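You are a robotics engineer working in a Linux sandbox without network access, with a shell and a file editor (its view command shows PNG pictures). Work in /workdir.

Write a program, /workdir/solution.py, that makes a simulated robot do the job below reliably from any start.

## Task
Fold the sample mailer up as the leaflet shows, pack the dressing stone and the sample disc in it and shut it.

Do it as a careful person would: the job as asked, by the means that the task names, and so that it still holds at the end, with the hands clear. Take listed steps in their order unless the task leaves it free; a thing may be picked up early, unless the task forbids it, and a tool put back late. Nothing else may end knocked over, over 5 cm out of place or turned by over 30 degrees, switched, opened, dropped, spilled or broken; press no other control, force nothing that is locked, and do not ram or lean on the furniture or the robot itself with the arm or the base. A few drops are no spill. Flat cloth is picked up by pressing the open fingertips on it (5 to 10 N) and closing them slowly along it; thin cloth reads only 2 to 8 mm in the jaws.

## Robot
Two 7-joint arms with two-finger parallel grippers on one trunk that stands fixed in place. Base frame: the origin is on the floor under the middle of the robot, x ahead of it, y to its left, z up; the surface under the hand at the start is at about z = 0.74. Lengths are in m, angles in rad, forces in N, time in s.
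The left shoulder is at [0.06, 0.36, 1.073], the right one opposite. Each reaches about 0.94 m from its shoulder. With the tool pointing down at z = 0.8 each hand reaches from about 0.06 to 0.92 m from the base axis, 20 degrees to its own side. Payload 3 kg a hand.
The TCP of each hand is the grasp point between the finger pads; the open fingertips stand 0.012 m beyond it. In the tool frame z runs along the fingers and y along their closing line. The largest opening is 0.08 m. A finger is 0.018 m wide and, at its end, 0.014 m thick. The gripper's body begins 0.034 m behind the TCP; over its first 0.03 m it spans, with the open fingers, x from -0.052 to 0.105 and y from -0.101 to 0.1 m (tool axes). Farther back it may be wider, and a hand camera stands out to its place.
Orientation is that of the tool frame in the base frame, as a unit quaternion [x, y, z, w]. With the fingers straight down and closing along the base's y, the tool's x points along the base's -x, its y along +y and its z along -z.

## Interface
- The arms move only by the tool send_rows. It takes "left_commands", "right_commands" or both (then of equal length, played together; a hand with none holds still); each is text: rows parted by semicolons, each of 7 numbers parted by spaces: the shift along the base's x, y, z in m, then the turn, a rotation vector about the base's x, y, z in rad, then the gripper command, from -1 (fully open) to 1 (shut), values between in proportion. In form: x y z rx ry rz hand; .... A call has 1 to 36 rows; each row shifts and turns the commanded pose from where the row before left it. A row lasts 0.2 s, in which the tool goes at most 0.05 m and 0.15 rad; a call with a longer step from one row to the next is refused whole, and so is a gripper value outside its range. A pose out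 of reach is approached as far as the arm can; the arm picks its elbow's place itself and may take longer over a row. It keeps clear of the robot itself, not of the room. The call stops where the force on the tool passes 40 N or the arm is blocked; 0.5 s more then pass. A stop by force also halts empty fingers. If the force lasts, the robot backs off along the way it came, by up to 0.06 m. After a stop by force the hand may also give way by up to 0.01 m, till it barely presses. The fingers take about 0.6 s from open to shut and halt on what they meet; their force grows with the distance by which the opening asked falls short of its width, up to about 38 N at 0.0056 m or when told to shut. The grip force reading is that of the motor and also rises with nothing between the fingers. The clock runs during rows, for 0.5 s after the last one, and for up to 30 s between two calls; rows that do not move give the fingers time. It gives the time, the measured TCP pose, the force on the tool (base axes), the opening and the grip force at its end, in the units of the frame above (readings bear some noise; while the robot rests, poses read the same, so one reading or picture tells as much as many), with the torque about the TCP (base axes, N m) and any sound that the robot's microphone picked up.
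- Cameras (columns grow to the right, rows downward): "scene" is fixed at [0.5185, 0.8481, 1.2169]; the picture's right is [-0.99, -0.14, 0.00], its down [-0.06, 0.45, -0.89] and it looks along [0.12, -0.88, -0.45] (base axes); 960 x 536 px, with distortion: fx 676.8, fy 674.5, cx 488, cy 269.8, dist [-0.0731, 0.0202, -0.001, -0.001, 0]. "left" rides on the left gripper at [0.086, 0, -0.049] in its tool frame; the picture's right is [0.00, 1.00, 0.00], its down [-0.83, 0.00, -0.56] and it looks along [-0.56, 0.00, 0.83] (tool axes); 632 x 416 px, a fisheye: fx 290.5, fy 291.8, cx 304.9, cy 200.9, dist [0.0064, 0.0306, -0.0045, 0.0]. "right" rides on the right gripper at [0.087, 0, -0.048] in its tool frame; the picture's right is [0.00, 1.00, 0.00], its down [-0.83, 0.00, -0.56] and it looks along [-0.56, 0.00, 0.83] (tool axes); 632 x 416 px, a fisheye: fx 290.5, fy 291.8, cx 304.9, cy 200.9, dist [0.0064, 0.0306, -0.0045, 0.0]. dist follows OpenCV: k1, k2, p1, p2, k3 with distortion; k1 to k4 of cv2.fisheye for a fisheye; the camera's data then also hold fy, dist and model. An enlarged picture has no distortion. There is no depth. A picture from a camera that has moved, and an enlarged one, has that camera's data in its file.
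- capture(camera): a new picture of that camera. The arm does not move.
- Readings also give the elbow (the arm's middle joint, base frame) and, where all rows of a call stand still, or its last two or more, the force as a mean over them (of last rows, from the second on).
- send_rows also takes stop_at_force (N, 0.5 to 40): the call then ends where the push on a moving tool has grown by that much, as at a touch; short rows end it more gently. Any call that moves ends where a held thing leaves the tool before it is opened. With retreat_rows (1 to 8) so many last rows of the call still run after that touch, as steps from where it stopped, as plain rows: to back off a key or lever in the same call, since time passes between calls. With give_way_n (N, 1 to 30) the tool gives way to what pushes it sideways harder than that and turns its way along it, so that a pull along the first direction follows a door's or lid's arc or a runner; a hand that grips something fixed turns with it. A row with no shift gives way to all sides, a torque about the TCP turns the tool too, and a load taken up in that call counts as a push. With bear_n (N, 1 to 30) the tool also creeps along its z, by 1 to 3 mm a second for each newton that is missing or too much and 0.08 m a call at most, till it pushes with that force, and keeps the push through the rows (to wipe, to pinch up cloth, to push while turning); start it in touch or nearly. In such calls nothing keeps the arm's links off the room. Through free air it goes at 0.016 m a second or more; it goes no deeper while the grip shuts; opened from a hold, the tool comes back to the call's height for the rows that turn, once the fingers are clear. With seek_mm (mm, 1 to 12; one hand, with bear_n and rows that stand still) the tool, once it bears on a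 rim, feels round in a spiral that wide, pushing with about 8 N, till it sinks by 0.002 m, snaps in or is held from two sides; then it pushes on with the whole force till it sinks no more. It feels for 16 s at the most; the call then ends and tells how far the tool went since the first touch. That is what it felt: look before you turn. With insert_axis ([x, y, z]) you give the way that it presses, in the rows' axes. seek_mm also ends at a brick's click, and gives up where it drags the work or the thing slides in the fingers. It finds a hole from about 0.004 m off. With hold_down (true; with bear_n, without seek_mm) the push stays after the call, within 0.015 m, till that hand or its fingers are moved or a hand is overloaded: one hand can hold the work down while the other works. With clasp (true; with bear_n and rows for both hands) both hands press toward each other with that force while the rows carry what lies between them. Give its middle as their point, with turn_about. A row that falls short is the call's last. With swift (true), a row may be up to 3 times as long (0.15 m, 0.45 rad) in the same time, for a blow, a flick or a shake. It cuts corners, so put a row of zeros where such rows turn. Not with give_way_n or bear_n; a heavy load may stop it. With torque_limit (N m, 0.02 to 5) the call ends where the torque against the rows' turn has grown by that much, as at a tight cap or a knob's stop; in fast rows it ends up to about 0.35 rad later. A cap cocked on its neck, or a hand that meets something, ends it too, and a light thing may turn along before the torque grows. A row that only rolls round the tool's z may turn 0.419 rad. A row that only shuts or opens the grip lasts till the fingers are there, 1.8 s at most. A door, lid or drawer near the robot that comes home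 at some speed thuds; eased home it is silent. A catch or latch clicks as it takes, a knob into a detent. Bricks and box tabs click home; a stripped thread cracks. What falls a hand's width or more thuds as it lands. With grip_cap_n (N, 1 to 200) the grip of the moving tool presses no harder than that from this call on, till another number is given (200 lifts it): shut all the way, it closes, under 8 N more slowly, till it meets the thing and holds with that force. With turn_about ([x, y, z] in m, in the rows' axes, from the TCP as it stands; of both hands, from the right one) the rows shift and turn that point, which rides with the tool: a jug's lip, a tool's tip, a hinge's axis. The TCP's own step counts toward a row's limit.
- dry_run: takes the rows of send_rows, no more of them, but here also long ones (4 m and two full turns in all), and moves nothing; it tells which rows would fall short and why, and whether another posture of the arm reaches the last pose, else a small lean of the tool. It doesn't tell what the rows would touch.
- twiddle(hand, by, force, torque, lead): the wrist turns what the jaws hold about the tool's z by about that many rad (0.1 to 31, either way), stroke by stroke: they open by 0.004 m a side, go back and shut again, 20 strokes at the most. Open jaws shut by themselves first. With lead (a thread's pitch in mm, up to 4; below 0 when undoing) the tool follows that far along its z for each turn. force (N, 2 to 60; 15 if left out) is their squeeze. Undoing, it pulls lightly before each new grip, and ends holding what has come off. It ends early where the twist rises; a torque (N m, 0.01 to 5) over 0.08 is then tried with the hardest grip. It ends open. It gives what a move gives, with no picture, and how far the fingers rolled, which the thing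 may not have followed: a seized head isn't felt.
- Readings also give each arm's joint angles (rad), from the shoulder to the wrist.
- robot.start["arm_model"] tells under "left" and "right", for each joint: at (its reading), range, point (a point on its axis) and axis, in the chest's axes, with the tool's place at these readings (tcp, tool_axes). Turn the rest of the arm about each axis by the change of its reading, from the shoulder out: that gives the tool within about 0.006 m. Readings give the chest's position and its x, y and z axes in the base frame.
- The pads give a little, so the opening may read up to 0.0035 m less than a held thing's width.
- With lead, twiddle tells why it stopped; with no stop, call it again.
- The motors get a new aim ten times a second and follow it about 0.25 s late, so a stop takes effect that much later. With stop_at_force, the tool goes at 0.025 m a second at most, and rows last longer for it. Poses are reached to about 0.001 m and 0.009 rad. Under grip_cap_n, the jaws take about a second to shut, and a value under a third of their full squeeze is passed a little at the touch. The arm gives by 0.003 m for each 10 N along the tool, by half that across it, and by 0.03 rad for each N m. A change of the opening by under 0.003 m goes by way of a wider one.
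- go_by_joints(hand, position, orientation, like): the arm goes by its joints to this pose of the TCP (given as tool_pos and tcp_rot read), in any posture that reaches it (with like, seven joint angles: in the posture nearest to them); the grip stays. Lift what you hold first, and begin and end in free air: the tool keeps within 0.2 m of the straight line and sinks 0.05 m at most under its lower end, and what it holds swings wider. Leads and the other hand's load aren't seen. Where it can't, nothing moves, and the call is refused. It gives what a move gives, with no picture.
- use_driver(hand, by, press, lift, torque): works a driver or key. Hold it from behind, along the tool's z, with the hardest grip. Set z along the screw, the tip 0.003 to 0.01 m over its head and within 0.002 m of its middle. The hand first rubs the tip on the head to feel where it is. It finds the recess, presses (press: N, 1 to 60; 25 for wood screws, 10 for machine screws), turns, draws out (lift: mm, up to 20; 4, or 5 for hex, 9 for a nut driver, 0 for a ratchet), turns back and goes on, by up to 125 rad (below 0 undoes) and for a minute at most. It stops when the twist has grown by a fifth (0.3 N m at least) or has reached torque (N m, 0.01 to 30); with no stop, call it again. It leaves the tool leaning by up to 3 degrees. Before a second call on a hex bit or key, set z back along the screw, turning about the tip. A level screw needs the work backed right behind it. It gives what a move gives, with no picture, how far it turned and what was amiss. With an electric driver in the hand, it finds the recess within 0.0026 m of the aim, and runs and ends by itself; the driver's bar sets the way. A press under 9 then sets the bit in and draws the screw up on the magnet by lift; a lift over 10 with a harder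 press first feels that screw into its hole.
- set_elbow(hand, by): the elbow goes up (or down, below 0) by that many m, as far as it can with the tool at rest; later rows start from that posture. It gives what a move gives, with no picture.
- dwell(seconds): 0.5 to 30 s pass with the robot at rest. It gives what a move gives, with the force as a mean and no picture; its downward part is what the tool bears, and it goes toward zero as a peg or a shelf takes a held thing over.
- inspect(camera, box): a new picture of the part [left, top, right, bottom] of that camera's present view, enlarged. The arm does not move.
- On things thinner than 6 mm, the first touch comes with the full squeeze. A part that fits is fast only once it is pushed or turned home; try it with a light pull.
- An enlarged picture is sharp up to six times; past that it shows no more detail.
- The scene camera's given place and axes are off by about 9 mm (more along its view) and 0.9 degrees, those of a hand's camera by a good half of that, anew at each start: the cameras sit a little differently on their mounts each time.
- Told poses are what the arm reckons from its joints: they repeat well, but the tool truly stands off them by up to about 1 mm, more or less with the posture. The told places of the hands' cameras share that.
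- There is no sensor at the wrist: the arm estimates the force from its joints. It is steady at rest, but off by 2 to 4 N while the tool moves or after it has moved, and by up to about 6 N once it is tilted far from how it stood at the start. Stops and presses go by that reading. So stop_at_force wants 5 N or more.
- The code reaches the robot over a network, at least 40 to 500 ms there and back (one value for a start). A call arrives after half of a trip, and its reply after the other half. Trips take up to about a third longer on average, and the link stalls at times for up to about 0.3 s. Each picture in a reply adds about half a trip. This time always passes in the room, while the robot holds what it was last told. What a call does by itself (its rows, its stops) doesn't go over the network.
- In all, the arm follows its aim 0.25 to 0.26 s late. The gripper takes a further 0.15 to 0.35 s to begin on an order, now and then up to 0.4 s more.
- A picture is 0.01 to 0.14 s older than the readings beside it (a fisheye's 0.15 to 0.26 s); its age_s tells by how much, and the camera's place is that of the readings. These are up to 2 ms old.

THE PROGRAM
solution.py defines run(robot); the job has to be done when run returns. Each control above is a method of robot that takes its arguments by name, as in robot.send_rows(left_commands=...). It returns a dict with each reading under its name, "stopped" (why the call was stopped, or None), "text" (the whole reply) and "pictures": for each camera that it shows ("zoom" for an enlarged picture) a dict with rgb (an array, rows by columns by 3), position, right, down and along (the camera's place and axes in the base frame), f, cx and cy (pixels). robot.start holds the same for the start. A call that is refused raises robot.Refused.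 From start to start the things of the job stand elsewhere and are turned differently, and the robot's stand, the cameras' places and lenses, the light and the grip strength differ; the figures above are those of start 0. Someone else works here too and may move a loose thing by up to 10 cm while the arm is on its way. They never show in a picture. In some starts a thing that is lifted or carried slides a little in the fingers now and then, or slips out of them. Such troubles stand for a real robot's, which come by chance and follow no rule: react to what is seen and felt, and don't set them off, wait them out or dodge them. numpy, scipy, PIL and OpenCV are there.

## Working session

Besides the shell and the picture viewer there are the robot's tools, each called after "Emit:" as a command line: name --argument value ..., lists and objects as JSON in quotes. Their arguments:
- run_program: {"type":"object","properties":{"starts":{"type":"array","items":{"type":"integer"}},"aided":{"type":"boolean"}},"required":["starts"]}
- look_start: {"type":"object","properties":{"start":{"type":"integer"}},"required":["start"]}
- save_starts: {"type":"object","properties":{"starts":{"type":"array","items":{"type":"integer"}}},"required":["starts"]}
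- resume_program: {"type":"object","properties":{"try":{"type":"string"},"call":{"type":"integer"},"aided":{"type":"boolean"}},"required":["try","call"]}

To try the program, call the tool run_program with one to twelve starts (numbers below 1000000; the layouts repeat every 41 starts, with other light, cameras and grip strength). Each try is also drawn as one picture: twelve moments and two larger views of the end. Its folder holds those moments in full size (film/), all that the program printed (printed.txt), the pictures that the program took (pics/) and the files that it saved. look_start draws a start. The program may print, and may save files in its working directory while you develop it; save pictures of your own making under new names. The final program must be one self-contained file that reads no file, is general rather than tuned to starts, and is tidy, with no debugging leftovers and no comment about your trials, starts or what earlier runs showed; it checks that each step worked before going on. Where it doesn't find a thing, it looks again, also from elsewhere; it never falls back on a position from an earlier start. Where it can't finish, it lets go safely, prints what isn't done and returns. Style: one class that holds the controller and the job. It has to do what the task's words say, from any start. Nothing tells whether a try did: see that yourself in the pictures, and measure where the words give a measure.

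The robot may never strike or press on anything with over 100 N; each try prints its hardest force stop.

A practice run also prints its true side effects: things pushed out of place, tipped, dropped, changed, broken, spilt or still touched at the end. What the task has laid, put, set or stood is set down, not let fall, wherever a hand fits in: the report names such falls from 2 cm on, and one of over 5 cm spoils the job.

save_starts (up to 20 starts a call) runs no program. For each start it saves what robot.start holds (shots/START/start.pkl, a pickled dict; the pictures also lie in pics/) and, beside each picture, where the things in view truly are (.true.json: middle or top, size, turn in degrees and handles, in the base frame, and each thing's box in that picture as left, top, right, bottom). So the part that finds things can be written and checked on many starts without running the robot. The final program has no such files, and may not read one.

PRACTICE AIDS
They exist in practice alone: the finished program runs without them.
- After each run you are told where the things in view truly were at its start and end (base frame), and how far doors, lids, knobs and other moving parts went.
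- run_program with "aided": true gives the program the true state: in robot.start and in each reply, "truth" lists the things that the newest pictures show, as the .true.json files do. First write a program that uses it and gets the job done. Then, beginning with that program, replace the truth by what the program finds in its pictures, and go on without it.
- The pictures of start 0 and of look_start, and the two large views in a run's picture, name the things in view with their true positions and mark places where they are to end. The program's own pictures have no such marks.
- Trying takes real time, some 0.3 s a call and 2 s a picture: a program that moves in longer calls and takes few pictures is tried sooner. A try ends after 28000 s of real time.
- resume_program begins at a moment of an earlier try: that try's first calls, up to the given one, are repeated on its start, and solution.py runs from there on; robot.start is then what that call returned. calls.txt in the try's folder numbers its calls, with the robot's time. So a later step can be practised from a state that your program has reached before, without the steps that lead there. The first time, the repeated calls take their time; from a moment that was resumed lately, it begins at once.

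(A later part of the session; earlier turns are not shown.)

```bash
cd /workdir && for s in 207 208 212 216; do echo "== $s $(ls runs/090_start$s/pics/*.png | wc -l)"; ls runs/090_start$s/pics/*.png | xargs -n1 basename | sed 's/.png//; s/_left/L/; s/_right/R/; s/_scene/S/' | tr '\n' ' '; echo; done; cat mont.py
```

```text
== 207 69
000L 000R 000S 003L 004R 008L 009R 013L 014R 018L 019R 024R 038L 051L 052R 056L 057R 069L 070R 091L 095L 111L 112R 131L 132R 151L 152R 165L 166R 188R 191R 220L 224L 231L 234L 249L 252L 266L 269L 304L 307L 330R 333R 352R 355R 368R 371R 375R 386R 389R 392R 401L 402R 406L 417L 418R 421L 440L 443L 464R 467R 473L 474R 487R 490R 503L 504R 507L 508R 
== 208 76
000L 000R 000S 003L 004R 008L 009R 013L 014R 018L 019R 024R 038L 051L 052R 056L 057R 069L 070R 091R 095R 111L 112R 132L 133R 153L 154R 166L 167R 189R 192R 221L 224L 232L 235L 249L 252L 266L 270L 289L 292L 315R 318R 341R 344R 359R 362R 366R 377R 380R 383R 390L 391R 395L 406L 407R 410L 413L 417L 418R 422L 433L 434R 437L 456L 459L 480R 483R 489L 490R 503R 506R 519L 520R 523L 524R 
== 212 80
000L 000R 000S 003L 004R 008L 009R 013L 014R 018L 019R 024L 037L 039R 042L 044R 056L 057R 079L 083L 099L 100R 121L 122R 142L 143R 155L 156R 178R 181R 210L 213L 221L 224L 238L 242L 277L 280L 300R 303R 333R 336R 349R 352R 356R 367R 370R 373R 381L 382R 386L 396L 397R 400L 403L 410L 411R 415L 425L 426R 429L 432L 436L 437R 442L 452L 453R 456L 477L 480L 502R 505R 511L 512R 524R 528R 540L 541R 544L 545R 
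== 216 79
000L 000R 000S 003L 004R 008L 009R 013L 014R 018L 019R 024R 038L 051L 052R 056L 057R 068L 069R 090R 094R 110L 111R 131L 132R 150L 151R 164L 165R 187R 190R 219L 222L 230L 233L 247L 250L 276L 279L 299R 302R 332R 335R 350R 353R 358R 370L 371R 374R 377R 390L 391R 398R 411L 412R 415R 418R 427R 437R 440R 443R 450L 451R 456L 466L 467R 470L 491L 494L 515R 518R 525L 526R 538R 541R 554L 555R 558L 559R 
import cv2,numpy as np,sys
def mont(files,cols,w,out):
    ims=[cv2.imread(f) for f in files]
    ims=[cv2.resize(i,(w,int(w*i.shape[0]/i.shape[1])),interpolation=cv2.INTER_AREA) for i in ims]
    h=max(i.shape[0] for i in ims)
    ims=[cv2.copyMakeBorder(i,0,h-i.shape[0],0,0,0) for i in ims]
    for i,f in zip(ims,files): cv2.putText(i,f[-28:],(3,12),0,0.4,(0,255,255),1)
    while len(ims)%cols: ims.append(np.zeros_like(ims[0]))
    cv2.imwrite(out,np.vstack([np.hstack(ims[i:i+cols]) for i in range(0,len(ims),cols)]))
if __name__=='__main__':
    mont(sys.argv[4:],int(sys.argv[2]),int(sys.argv[3]),sys.argv[1])
```

```bash
cd /workdir && python3 mont.py m.jpg 5 340 $(for f in 395_left 406_left 410_left 413_left 422_left; do echo runs/090_start208/pics/$f.png; done; for f in 386_left 396_left 403_left 415_left 432_left; do echo runs/090_start212/pics/$f.png; done; for f in 358_right 371_right 377_right 398_right 418_right; do echo runs/090_start216/pics/$f.png; done)
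```

```text
(no output)
```

View /workdir/m.jpg

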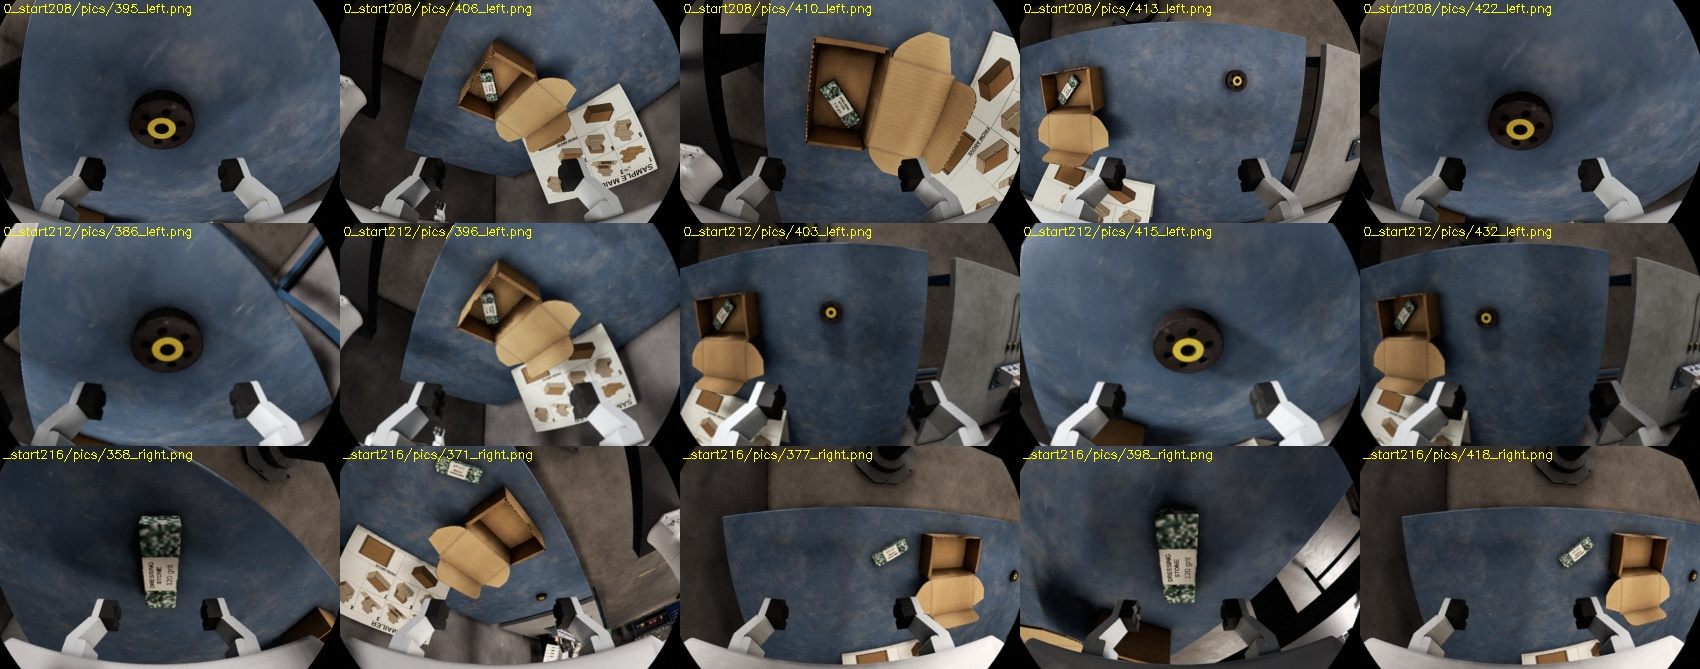

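```bash
cd /workdir && cat final.sh && ls src && for f in src/*.py; do echo "$f: first=[$(head -1 $f | cut -c1-50)] last=[$(tail -1 $f | cut -c1-50)]"; done
```

```text
#!/bin/bash
cd /workdir; (cat src/*.py; echo "def run(robot):"; echo "    MailerJob(robot).run()") > solution.py; python3 -m py_compile solution.py; wc -l solution.py
a_head.py
a_sight.py
b_motion.py
c_look.py
d_fold.py
e_items.py
f_shut.py
g_run.py
src/a_head.py: first=["""Folds the sample mailer, packs the dressing sto] last=[]
src/a_sight.py: first=[def project(view, points, mount=None):] last=[]
src/b_motion.py: first=[class MailerJob:] last=[]
src/c_look.py: first=[    # --------------------------------------------] last=[]
src/d_fold.py: first=[    # --------------------------------------------] last=[        return hand in self.latched]
src/e_items.py: first=[    # --------------------------------------------] last=[]
src/f_shut.py: first=[    # --------------------------------------------] last=[]
src/g_run.py: first=[    # --------------------------------------------] last=[]
```

```bash
cd /workdir && echo >> src/d_fold.py && ./final.sh && diff solution.py dev/solution_090.py; cp solution.py dev/solution_091.py
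```

```text
1349 solution.py
1054d1053
< 
```

Emit:
run_program --starts '[219,220,221,222,223,224,225,226,227,228,229,230]'

```text
start 219: the program ran to its end; ended at 999 s after 449 calls; force stops 0; side effects: none; picture: runs/091_start219/film.png
truly, at the start (base frame, m): sample mailer middle [0.561, -0.1, 0.741], turned -133.0 degrees; dressing stone middle [0.452, -0.407, 0.748], turned 41.0 degrees; sample mailer inside top [0.564, -0.103, 0.743], turned -133.0 degrees; sample disc middle [0.516, 0.298, 0.748], turned -137.0 degrees; sample mailer right inner wall middle [0.43, -0.239, 0.741], turned to 0.0 degrees (shut 90.0, open 0.0); sample mailer right wall top middle [0.452, -0.215, 0.741], turned to 0.0 degrees (shut 90.0, open 0.0); sample mailer right outer wall middle [0.476, -0.19, 0.741], turned to -0.0 degrees (shut 90.0, open 0.0); sample mailer right back ear middle [0.543, -0.24, 0.741], turned to 0.0 degrees (shut 90.0, open 0.0); sample mailer right front ear middle [0.422, -0.126, 0.741], turned to -0.0 degrees (shut 90.0, open 0.0); sample mailer right lid wing middle [0.611, -0.292, 0.741], turned to 0.0 degrees (shut 90.0, open 0.0); sample mailer left inner wall middle [0.692, 0.038, 0.741], turned to 0.0 degrees (shut 90.0, open 0.0); sample mailer left front ear middle [0.579, 0.039, 0.741], turned to -0.0 degrees (shut 90.0, open 0.0); sample mailer left wall top middle [0.669, 0.014, 0.741], turned to 0.0 degrees (shut 90.0, open 0.0); sample mailer back wall middle [0.622, -0.159, 0.741], turned to -0.0 degrees (shut 90.0, open 0.0); sample mailer left outer wall middle [0.646, -0.01, 0.741], turned to -0.0 degrees (shut 90.0, open 0.0); sample mailer lid middle [0.683, -0.215, 0.741], turned to -0.0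 degrees (shut 90.0, open 0.0)
truly, at the end (base frame, m): sample mailer left wall top middle [0.548, 0.092, 0.803], turned to 80.8 degrees (shut 90.0, open 0.0); sample mailer right wall top middle [0.55, -0.089, 0.803], turned to 84.1 degrees (shut 90.0, open 0.0); sample mailer left outer wall middle [0.548, 0.095, 0.772], turned to 89.6 degrees (shut 90.0, open 0.0); sample mailer right outer wall middle [0.55, -0.092, 0.772], turned to 89.6 degrees (shut 90.0, open 0.0); sample mailer left inner wall middle [0.548, 0.088, 0.774], turned to 98.4 degrees (shut 90.0, open 0.0); sample mailer right inner wall middle [0.55, -0.085, 0.773], turned to 95.2 degrees (shut 90.0, open 0.0); sample mailer lid middle [0.549, 0.001, 0.801], turned to 90.4 degrees (shut 90.0, open 0.0); sample mailer tuck flap middle [0.498, 0.001, 0.772], turned to 89.2 degrees (shut 90.0, open 0.0); sample mailer front wall middle [0.495, 0.001, 0.772], turned to 89.1 degrees (shut 90.0, open 0.0)
truly, parts that move: sample mailer right inner wall turns from 90 (shut) to 0 (open) degrees: 0 at the start, 0 to 111.6 on the way, 95.2 at the end; sample mailer right wall top turns from 90 (shut) to 0 (open) degrees: 0 at the start, -0.5 to 95.6 on the way, 84.1 at the end; sample mailer right outer wall turns from 90 (shut) to 0 (open) degrees: -0 at the start, -0.7 to 90.5 on the way, 89.6 at the end; sample mailer right back ear turns from 90 (shut) to 0 (open) degrees: 0 at the start, -34.5 to 158.7 on the way, 89.5 at the end; sample mailer right front ear turns from 90 (shut) to 0 (open) degrees: -0 at the start, -22.9 to 162.8 on the way, 89.5 at the end; sample mailer right lid wing turns from 90 (shut) to 0 (open) degrees: 0 at the start, 0 to 163.9 on the way, 95.8 at the end; sample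 mailer left inner wall turns from 90 (shut) to 0 (open) degrees: 0 at the start, -1.6 to 102.1 on the way, 98.4 at the end; sample mailer left front ear turns from 90 (shut) to 0 (open) degrees: -0 at the start, -22.9 to 158 on the way, 89.5 at the end
The mailer is folded, packed and shut.

start 220: the program ran to its end; ended at 926 s after 441 calls; force stops 0; side effects: none; picture: runs/091_start220/film.png
truly, at the start (base frame, m): sample mailer middle [0.471, 0.053, 0.741], turned -60.0 degrees; dressing stone middle [0.655, -0.211, 0.748], turned 15.0 degrees; sample mailer inside top [0.474, 0.055, 0.743], turned -60.0 degrees; sample disc middle [0.548, 0.359, 0.748], turned 87.0 degrees; sample mailer left lid wing middle [0.564, 0.227, 0.741], turned to 0.0 degrees (shut 90.0, open 0.0); sample mailer right inner wall middle [0.566, -0.113, 0.741], turned to 0.0 degrees (shut 90.0, open 0.0); sample mailer right front ear middle [0.455, -0.087, 0.741], turned to -0.0 degrees (shut 90.0, open 0.0); sample mailer right wall top middle [0.55, -0.084, 0.741], turned to 0.0 degrees (shut 90.0, open 0.0); sample mailer left back ear middle [0.486, 0.193, 0.741], turned to 0.0 degrees (shut 90.0, open 0.0); sample mailer right outer wall middle [0.533, -0.055, 0.741], turned to -0.0 degrees (shut 90.0, open 0.0); sample mailer tuck flap middle [0.684, 0.176, 0.741], turned to -0.0 degrees (shut 90.0, open 0.0); sample mailer lid middle [0.616, 0.136, 0.741], turned to -0.0 degrees (shut 90.0, open 0.0); sample mailer left inner wall middle [0.375, 0.218, 0.741], turned to 0.0 degrees (shut 90.0, open 0.0); sample mailer right back ear middle [0.599, -0.004, 0.741], turned to 0.0 degrees (shut 90.0, open 0.0); sample mailer left wall top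 middle [0.392, 0.19, 0.741], turned to 0.0 degrees (shut 90.0, open 0.0); sample mailer left outer wall middle [0.409, 0.16, 0.741], turned to -0.0 degrees (shut 90.0, open 0.0)
truly, at the end (base frame, m): sample mailer left wall top middle [0.511, 0.091, 0.803], turned to 85.9 degrees (shut 90.0, open 0.0); sample mailer right wall top middle [0.514, -0.09, 0.803], turned to 87.0 degrees (shut 90.0, open 0.0); sample mailer left outer wall middle [0.511, 0.094, 0.772], turned to 89.6 degrees (shut 90.0, open 0.0); sample mailer right outer wall middle [0.514, -0.093, 0.772], turned to 89.6 degrees (shut 90.0, open 0.0); sample mailer left inner wall middle [0.511, 0.087, 0.773], turned to 93.4 degrees (shut 90.0, open 0.0); sample mailer right inner wall middle [0.514, -0.086, 0.773], turned to 92.3 degrees (shut 90.0, open 0.0); sample mailer lid middle [0.513, 0.0, 0.801], turned to 90.7 degrees (shut 90.0, open 0.0); sample mailer tuck flap middle [0.461, -0.001, 0.772], turned to 88.9 degrees (shut 90.0, open 0.0); sample mailer front wall middle [0.458, -0.001, 0.772], turned to 89.1 degrees (shut 90.0, open 0.0); sample mailer back wall middle [0.566, 0.001, 0.772], turned to 91.3 degrees (shut 90.0, open 0.0)
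truly, parts that move: sample mailer left lid wing turns from 90 (shut) to 0 (open) degrees: 0 at the start, 0 to 162.2 on the way, 94.7 at the end; sample mailer right inner wall turns from 90 (shut) to 0 (open) degrees: 0 at the start, 0 to 109.9 on the way, 92.3 at the end; sample mailer right front ear turns from 90 (shut) to 0 (open) degrees: -0 at the start, -27.8 to 162.1 on the way, 89.5 at the end; sample mailer right wall top turns from 90 (shut) to 0 (open) degrees: 0 at the start, 0 to 98.8 on the way, 87 at the end; sample mailer left back ear turns from 90 (shut) to 0 (open) degrees: 0 at the start, -28.8 to 159.9 on the way, 89.5 at the end; sample mailer right outer wall turns from 90 (shut) to 0 (open) degrees: -0 at the start, -0 to 90.5 on the way, 89.6 at the end; sample mailer tuck flap turns from 90 (shut) to 0 (open) degrees: -0 at the start, -0 to 111.3 on the way, 88.9 at the end; sample mailer lid turns from 90 (shut) to 0 (open) degrees: -0 at the start, -108.6 to 90.7 on the way, 90.7 at the end
The mailer is folded, packed and shut.

start 221: the program ran to its end; ended at 1128 s after 457 calls; force stops 0; side effects: none; picture: runs/091_start221/film.png
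truly, at the start (base frame, m): sample mailer middle [0.529, 0.054, 0.741], turned -108.0 degrees; dressing stone middle [0.575, -0.263, 0.748], turned 28.0 degrees; sample mailer inside top [0.533, 0.053, 0.743], turned -108.0 degrees; sample disc middle [0.755, 0.285, 0.748], turned 93.0 degrees; sample mailer right inner wall middle [0.471, -0.128, 0.741], turned to 0.0 degrees (shut 90.0, open 0.0); sample mailer right wall top middle [0.481, -0.096, 0.741], turned to 0.0 degrees (shut 90.0, open 0.0); sample mailer right outer wall middle [0.492, -0.064, 0.741], turned to -0.0 degrees (shut 90.0, open 0.0); sample mailer right back ear middle [0.574, -0.079, 0.741], turned to 0.0 degrees (shut 90.0, open 0.0); sample mailer right front ear middle [0.416, -0.029, 0.741], turned to -0.0 degrees (shut 90.0, open 0.0); sample mailer right lid wing middle [0.658, -0.096, 0.741], turned to 0.0 degrees (shut 90.0, open 0.0); sample mailer back wall middle [0.61, 0.029, 0.741], turned to -0.0 degrees (shut 90.0, open 0.0); sample mailer front wall middle [0.449, 0.08, 0.741], turned to 0.0 degrees (shut 90.0, open 0.0); sample mailer lid middle [0.689, 0.003, 0.741], turned to -0.0 degrees (shut 90.0, open 0.0); sample mailer tuck flap middle [0.764, -0.021, 0.741], turned to -0.0 degrees (shut 90.0, open 0.0); sample mailer left back ear middle [0.643, 0.137, 0.741], turned to 0.0 degrees (shut 90.0, open 0.0); sample mailer left outer wall middle [0.567, 0.172, 0.741], turned to -0.0 degrees (shut 90.0, open 0.0)
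truly, at the end (base frame, m): sample mailer right wall top middle [0.557, -0.092, 0.803], turned to 81.3 degrees (shut 90.0, open 0.0); sample mailer left wall top middle [0.559, 0.088, 0.803], turned to 82.5 degrees (shut 90.0, open 0.0); sample mailer right outer wall middle [0.557, -0.095, 0.772], turned to 89.6 degrees (shut 90.0, open 0.0); sample mailer left outer wall middle [0.559, 0.092, 0.772], turned to 89.6 degrees (shut 90.0, open 0.0); sample mailer right inner wall middle [0.557, -0.088, 0.774], turned to 98.0 degrees (shut 90.0, open 0.0); sample mailer left lid wing middle [0.559, 0.078, 0.78], turned to 95.2 degrees (shut 90.0, open 0.0); sample mailer left inner wall middle [0.559, 0.085, 0.773], turned to 96.7 degrees (shut 90.0, open 0.0); sample mailer lid middle [0.558, -0.002, 0.802], turned to 89.1 degrees (shut 90.0, open 0.0); sample mailer tuck flap middle [0.507, -0.001, 0.775], turned to 90.5 degrees (shut 90.0, open 0.0); sample mailer front wall middle [0.504, -0.001, 0.772], turned to 89.2 degrees (shut 90.0, open 0.0)
truly, parts that move: sample mailer right inner wall turns from 90 (shut) to 0 (open) degrees: 0 at the start, 0 to 106.8 on the way, 98 at the end; sample mailer right wall top turns from 90 (shut) to 0 (open) degrees: 0 at the start, -0.4 to 97.8 on the way, 81.3 at the end; sample mailer right outer wall turns from 90 (shut) to 0 (open) degrees: -0 at the start, -0.8 to 90.5 on the way, 89.6 at the end; sample mailer right back ear turns from 90 (shut) to 0 (open) degrees: 0 at the start, -32 to 159.2 on the way, 89.5 at the end; sample mailer right front ear turns from 90 (shut) to 0 (open) degrees: -0 at the start, -23.7 to 159.3 on the way, 89.5 at the end; sample mailer right lid wing turns from 90 (shut) to 0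 (open) degrees: 0 at the start, 0 to 160.8 on the way, 94.5 at the end; sample mailer back wall turns from 90 (shut) to 0 (open) degrees: -0 at the start, -0 to 149.1 on the way, 91.1 at the end; sample mailer front wall turns from 90 (shut) to 0 (open) degrees: 0 at the start, -3.7 to 146.6 on the way, 89.2 at the end
Setback: stopped in row 8 (right hand): the held thing left the tool; the commanded pose is now the measured one
The mailer is folded, packed and shut.

start 222: the program ran to its end; ended at 1018 s after 453 calls; force stops 0; side effects: none; picture: runs/091_start222/film.png
truly, at the start (base frame, m): sample mailer middle [0.508, 0.0, 0.741], turned 59.0 degrees; dressing stone middle [0.475, -0.441, 0.748], turned 137.0 degrees; sample mailer inside top [0.505, 0.002, 0.743], turned 59.0 degrees; sample disc middle [0.493, 0.384, 0.748], turned -154.0 degrees; sample mailer right back ear middle [0.494, 0.14, 0.741], turned to 0.0 degrees (shut 90.0, open 0.0); sample mailer left inner wall middle [0.411, -0.165, 0.741], turned to 0.0 degrees (shut 90.0, open 0.0); sample mailer left wall top middle [0.428, -0.137, 0.741], turned to 0.0 degrees (shut 90.0, open 0.0); sample mailer right outer wall middle [0.571, 0.106, 0.741], turned to -0.0 degrees (shut 90.0, open 0.0); sample mailer right wall top middle [0.588, 0.136, 0.741], turned to 0.0 degrees (shut 90.0, open 0.0); sample mailer right lid wing middle [0.417, 0.175, 0.741], turned to 0.0 degrees (shut 90.0, open 0.0); sample mailer left front ear middle [0.522, -0.141, 0.741], turned to -0.0 degrees (shut 90.0, open 0.0); sample mailer right inner wall middle [0.605, 0.164, 0.741], turned to 0.0 degrees (shut 90.0, open 0.0); sample mailer left outer wall middle [0.445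, -0.107, 0.741], turned to -0.0 degrees (shut 90.0, open 0.0); sample mailer back wall middle [0.435, 0.042, 0.741], turned to -0.0 degrees (shut 90.0, open 0.0); sample mailer lid middle [0.364, 0.085, 0.741], turned to -0.0 degrees (shut 90.0, open 0.0); sample mailer right front ear middle [0.637, 0.055, 0.741], turned to -0.0 degrees (shut 90.0, open 0.0)
truly, at the end (base frame, m): sample mailer right wall top middle [0.467, -0.092, 0.803], turned to 85.8 degrees (shut 90.0, open 0.0); sample mailer left wall top middle [0.464, 0.089, 0.803], turned to 81.7 degrees (shut 90.0, open 0.0); sample mailer right outer wall middle [0.467, -0.095, 0.772], turned to 89.6 degrees (shut 90.0, open 0.0); sample mailer left outer wall middle [0.464, 0.092, 0.772], turned to 89.6 degrees (shut 90.0, open 0.0); sample mailer right inner wall middle [0.467, -0.088, 0.773], turned to 93.5 degrees (shut 90.0, open 0.0); sample mailer right lid wing middle [0.467, -0.081, 0.779], turned to 96.1 degrees (shut 90.0, open 0.0); sample mailer left inner wall middle [0.464, 0.085, 0.774], turned to 97.5 degrees (shut 90.0, open 0.0); sample mailer lid middle [0.465, -0.001, 0.801], turned to 90.4 degrees (shut 90.0, open 0.0); sample mailer front wall middle [0.411, -0.002, 0.772], turned to 89.1 degrees (shut 90.0, open 0.0)
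truly, parts that move: sample mailer right back ear turns from 90 (shut) to 0 (open) degrees: 0 at the start, -34 to 159.7 on the way, 89.5 at the end; sample mailer left inner wall turns from 90 (shut) to 0 (open) degrees: 0 at the start, -1.5 to 110.7 on the way, 97.5 at the end; sample mailer left wall top turns from 90 (shut) to 0 (open) degrees: 0 at the start, -0.3 to 92.5 on the way, 81.7 at the end; sample mailer right outer wall turns from 90 (shut) to 0 (open) degrees: -0 at the start, -0 to 90.6 on the way, 89.6 at the end; sample mailer right wall top turns from 90 (shut) to 0 (open) degrees: 0 at the start, 0 to 93.7 on the way, 85.8 at the end; sample mailer right lid wing turns from 90 (shut) to 0 (open) degrees: 0 at the start, 0 to 164 on the way, 96.1 at the end; sample mailer left front ear turns from 90 (shut) to 0 (open) degrees: -0 at the start, -27.2 to 158.7 on the way, 89.5 at the end; sample mailer right inner wall turns from 90 (shut) to 0 (open) degrees: 0 at the start, 0 to 111 on the way, 93.5 at the end
The mailer is folded, packed and shut.

start 223: the program ran to its end; ended at 1007 s after 459 calls; force stops 0; side effects: none; picture: runs/091_start223/film.png
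truly, at the start (base frame, m): sample mailer middle [0.575, -0.063, 0.741], turned -113.0 degrees; dressing stone middle [0.699, -0.306, 0.748], turned -46.0 degrees; sample mailer inside top [0.579, -0.064, 0.743], turned -113.0 degrees; sample disc middle [0.714, 0.152, 0.748], turned 100.0 degrees; sample mailer left inner wall middle [0.649, 0.114, 0.741], turned to 0.0 degrees (shut 90.0, open 0.0); sample mailer left wall top middle [0.636, 0.083, 0.741], turned to 0.0 degrees (shut 90.0, open 0.0); sample mailer right back ear middle [0.608, -0.2, 0.741], turned to 0.0 degrees (shut 90.0, open 0.0); sample mailer right inner wall middle [0.501, -0.239, 0.741], turned to 0.0 degrees (shut 90.0, open 0.0); sample mailer left front ear middle [0.542, 0.074, 0.741], turned to -0.0 degrees (shut 90.0, open 0.0); sample mailer right wall top middle [0.514, -0.208, 0.741], turned to 0.0 degrees (shut 90.0, open 0.0); sample mailer left outer wall middle [0.623, 0.052, 0.741], turned to -0.0 degrees (shut 90.0, open 0.0); sample mailer right lid wing middle [0.69, -0.224, 0.741], turned to 0.0 degrees (shut 90.0, open 0.0); sample mailer right outer wall middle [0.527, -0.177, 0.741], turned to -0.0 degrees (shut 90.0, open 0.0); sample mailer left back ear middle [0.696, 0.01, 0.741], turned to 0.0 degrees (shut 90.0, open 0.0); sample mailer right front ear middle [0.455, -0.135, 0.741], turned to -0.0 degrees (shut 90.0, open 0.0); sample mailer back wall middle [0.653, -0.095, 0.741], turned to -0.0 degrees (shut 90.0, open 0.0)
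truly, at the end (base frame, m): sample mailer right wall top middle [0.555, -0.095, 0.803], turned to 83.8 degrees (shut 90.0, open 0.0); sample mailer left wall top middle [0.564, 0.085, 0.803], turned to 87.8 degrees (shut 90.0, open 0.0); sample mailer right outer wall middle [0.555, -0.098, 0.772], turned to 89.6 degrees (shut 90.0, open 0.0); sample mailer right inner wall middle [0.555, -0.091, 0.773], turned to 95.5 degrees (shut 90.0, open 0.0); sample mailer left outer wall middle [0.564, 0.089, 0.772], turned to 89.5 degrees (shut 90.0, open 0.0); sample mailer left inner wall middle [0.563, 0.082, 0.773], turned to 91.5 degrees (shut 90.0, open 0.0); sample mailer left lid wing middle [0.563, 0.075, 0.779], turned to 96.5 degrees (shut 90.0, open 0.0); sample mailer lid middle [0.56, -0.005, 0.801], turned to 90.1 degrees (shut 90.0, open 0.0); sample mailer tuck flap middle [0.508, -0.002, 0.773], turned to 89.6 degrees (shut 90.0, open 0.0); sample mailer front wall middle [0.505, -0.002, 0.772], turned to 89.1 degrees (shut 90.0, open 0.0); sample mailer back wall middle [0.613, -0.007, 0.772], turned to 91.3 degrees (shut 90.0, open 0.0)
truly, parts that move: sample mailer left inner wall turns from 90 (shut) to 0 (open) degrees: 0 at the start, 0 to 112.5 on the way, 91.5 at the end; sample mailer left wall top turns from 90 (shut) to 0 (open) degrees: 0 at the start, 0 to 93.4 on the way, 87.8 at the end; sample mailer right back ear turns from 90 (shut) to 0 (open) degrees: 0 at the start, -28.8 to 158 on the way, 89.5 at the end; sample mailer right inner wall turns from 90 (shut) to 0 (open) degrees: 0 at the start, 0 to 111.6 on the way, 95.5 at the end; sample mailer left front ear turns from 90 (shut) to 0 (open) degrees: -0 at the start, -25.3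 to 160.2 on the way, 89.5 at the end; sample mailer right wall top turns from 90 (shut) to 0 (open) degrees: 0 at the start, -0.4 to 94.8 on the way, 83.8 at the end; sample mailer left outer wall turns from 90 (shut) to 0 (open) degrees: -0 at the start, -0 to 90.6 on the way, 89.5 at the end; sample mailer right lid wing turns from 90 (shut) to 0 (open) degrees: 0 at the start, 0 to 159.8 on the way, 93.6 at the end
Setback: stopped in row 12 (left hand): the held thing left the tool; the commanded pose is now the measured one
The mailer is folded, packed and shut.

start 224: the program ran to its end; ended at 990 s after 446 calls; force stops 0; side effects: none; picture: runs/091_start224/film.png
truly, at the start (base frame, m): sample mailer middle [0.556, -0.22, 0.741], turned -47.0 degrees; dressing stone middle [0.439, -0.415, 0.748], turned -147.0 degrees; sample mailer inside top [0.558, -0.217, 0.743], turned -47.0 degrees; sample disc middle [0.483, 0.14, 0.748], turned 67.0 degrees; sample mailer left inner wall middle [0.426, -0.08, 0.741], turned to 0.0 degrees (shut 90.0, open 0.0); sample mailer left back ear middle [0.539, -0.08, 0.741], turned to 0.0 degrees (shut 90.0, open 0.0); sample mailer left lid wing middle [0.608, -0.029, 0.741], turned to 0.0 degrees (shut 90.0, open 0.0); sample mailer left wall top middle [0.448, -0.104, 0.741], turned to 0.0 degrees (shut 90.0, open 0.0); sample mailer right front ear middle [0.572, -0.36, 0.741], turned to -0.0 degrees (shut 90.0, open 0.0); sample mailer left outer wall middle [0.471, -0.129, 0.741], turned to -0.0 degrees (shut 90.0, open 0.0); sample mailer front wall middle [0.494, -0.277, 0.741], turned to 0.0 degrees (shut 90.0, open 0.0); sample mailer right outer wall middle [0.64, -0.311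, 0.741], turned to -0.0 degrees (shut 90.0, open 0.0); sample mailer right wall top middle [0.663, -0.335, 0.741], turned to 0.0 degrees (shut 90.0, open 0.0); sample mailer lid middle [0.678, -0.106, 0.741], turned to -0.0 degrees (shut 90.0, open 0.0); sample mailer back wall middle [0.618, -0.162, 0.741], turned to -0.0 degrees (shut 90.0, open 0.0); sample mailer left front ear middle [0.417, -0.193, 0.741], turned to -0.0 degrees (shut 90.0, open 0.0)
truly, at the end (base frame, m): sample mailer left wall top middle [0.558, 0.093, 0.803], turned to 84.2 degrees (shut 90.0, open 0.0); sample mailer right wall top middle [0.556, -0.087, 0.803], turned to 82.5 degrees (shut 90.0, open 0.0); sample mailer left outer wall middle [0.558, 0.096, 0.772], turned to 89.6 degrees (shut 90.0, open 0.0); sample mailer left lid wing middle [0.558, 0.083, 0.781], turned to 94.3 degrees (shut 90.0, open 0.0); sample mailer right outer wall middle [0.556, -0.091, 0.772], turned to 89.6 degrees (shut 90.0, open 0.0); sample mailer right lid wing middle [0.556, -0.077, 0.781], turned to 95.4 degrees (shut 90.0, open 0.0); sample mailer right inner wall middle [0.556, -0.083, 0.773], turned to 96.8 degrees (shut 90.0, open 0.0); sample mailer lid middle [0.557, 0.003, 0.803], turned to 88.4 degrees (shut 90.0, open 0.0); sample mailer tuck flap middle [0.505, 0.004, 0.776], turned to 91.2 degrees (shut 90.0, open 0.0); sample mailer front wall middle [0.502, 0.004, 0.772], turned to 89.2 degrees (shut 90.0, open 0.0); sample mailer back wall middle [0.61, 0.002, 0.772], turned to 91.2 degrees (shut 90.0, open 0.0)
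truly, parts that move: sample mailer left inner wall turns from 90 (shut) to 0 (open) degrees: 0 at the start, 0 to 110.2 on the way, 95.1 at the end; sample mailer left back ear turns from 90 (shut) to 0 (open) degrees: 0 at the start, -29.5 to 160.1 on the way, 89.5 at the end; sample mailer left lid wing turns from 90 (shut) to 0 (open) degrees: 0 at the start, 0 to 161.4 on the way, 94.3 at the end; sample mailer left wall top turns from 90 (shut) to 0 (open) degrees: 0 at the start, -0.5 to 96.7 on the way, 84.2 at the end; sample mailer right front ear turns from 90 (shut) to 0 (open) degrees: -0 at the start, -25.2 to 160.9 on the way, 89.5 at the end; sample mailer left outer wall turns from 90 (shut) to 0 (open) degrees: -0 at the start, -0.8 to 90.6 on the way, 89.6 at the end; sample mailer front wall turns from 90 (shut) to 0 (open) degrees: 0 at the start, -4.6 to 147.2 on the way, 89.2 at the end; sample mailer right outer wall turns from 90 (shut) to 0 (open) degrees: -0 at the start, -0 to 90.5 on the way, 89.6 at the end
The mailer is folded, packed and shut.

start 225: the program ran to its end; ended at 922 s after 428 calls; force stops 0; side effects: none; picture: runs/091_start225/film.png
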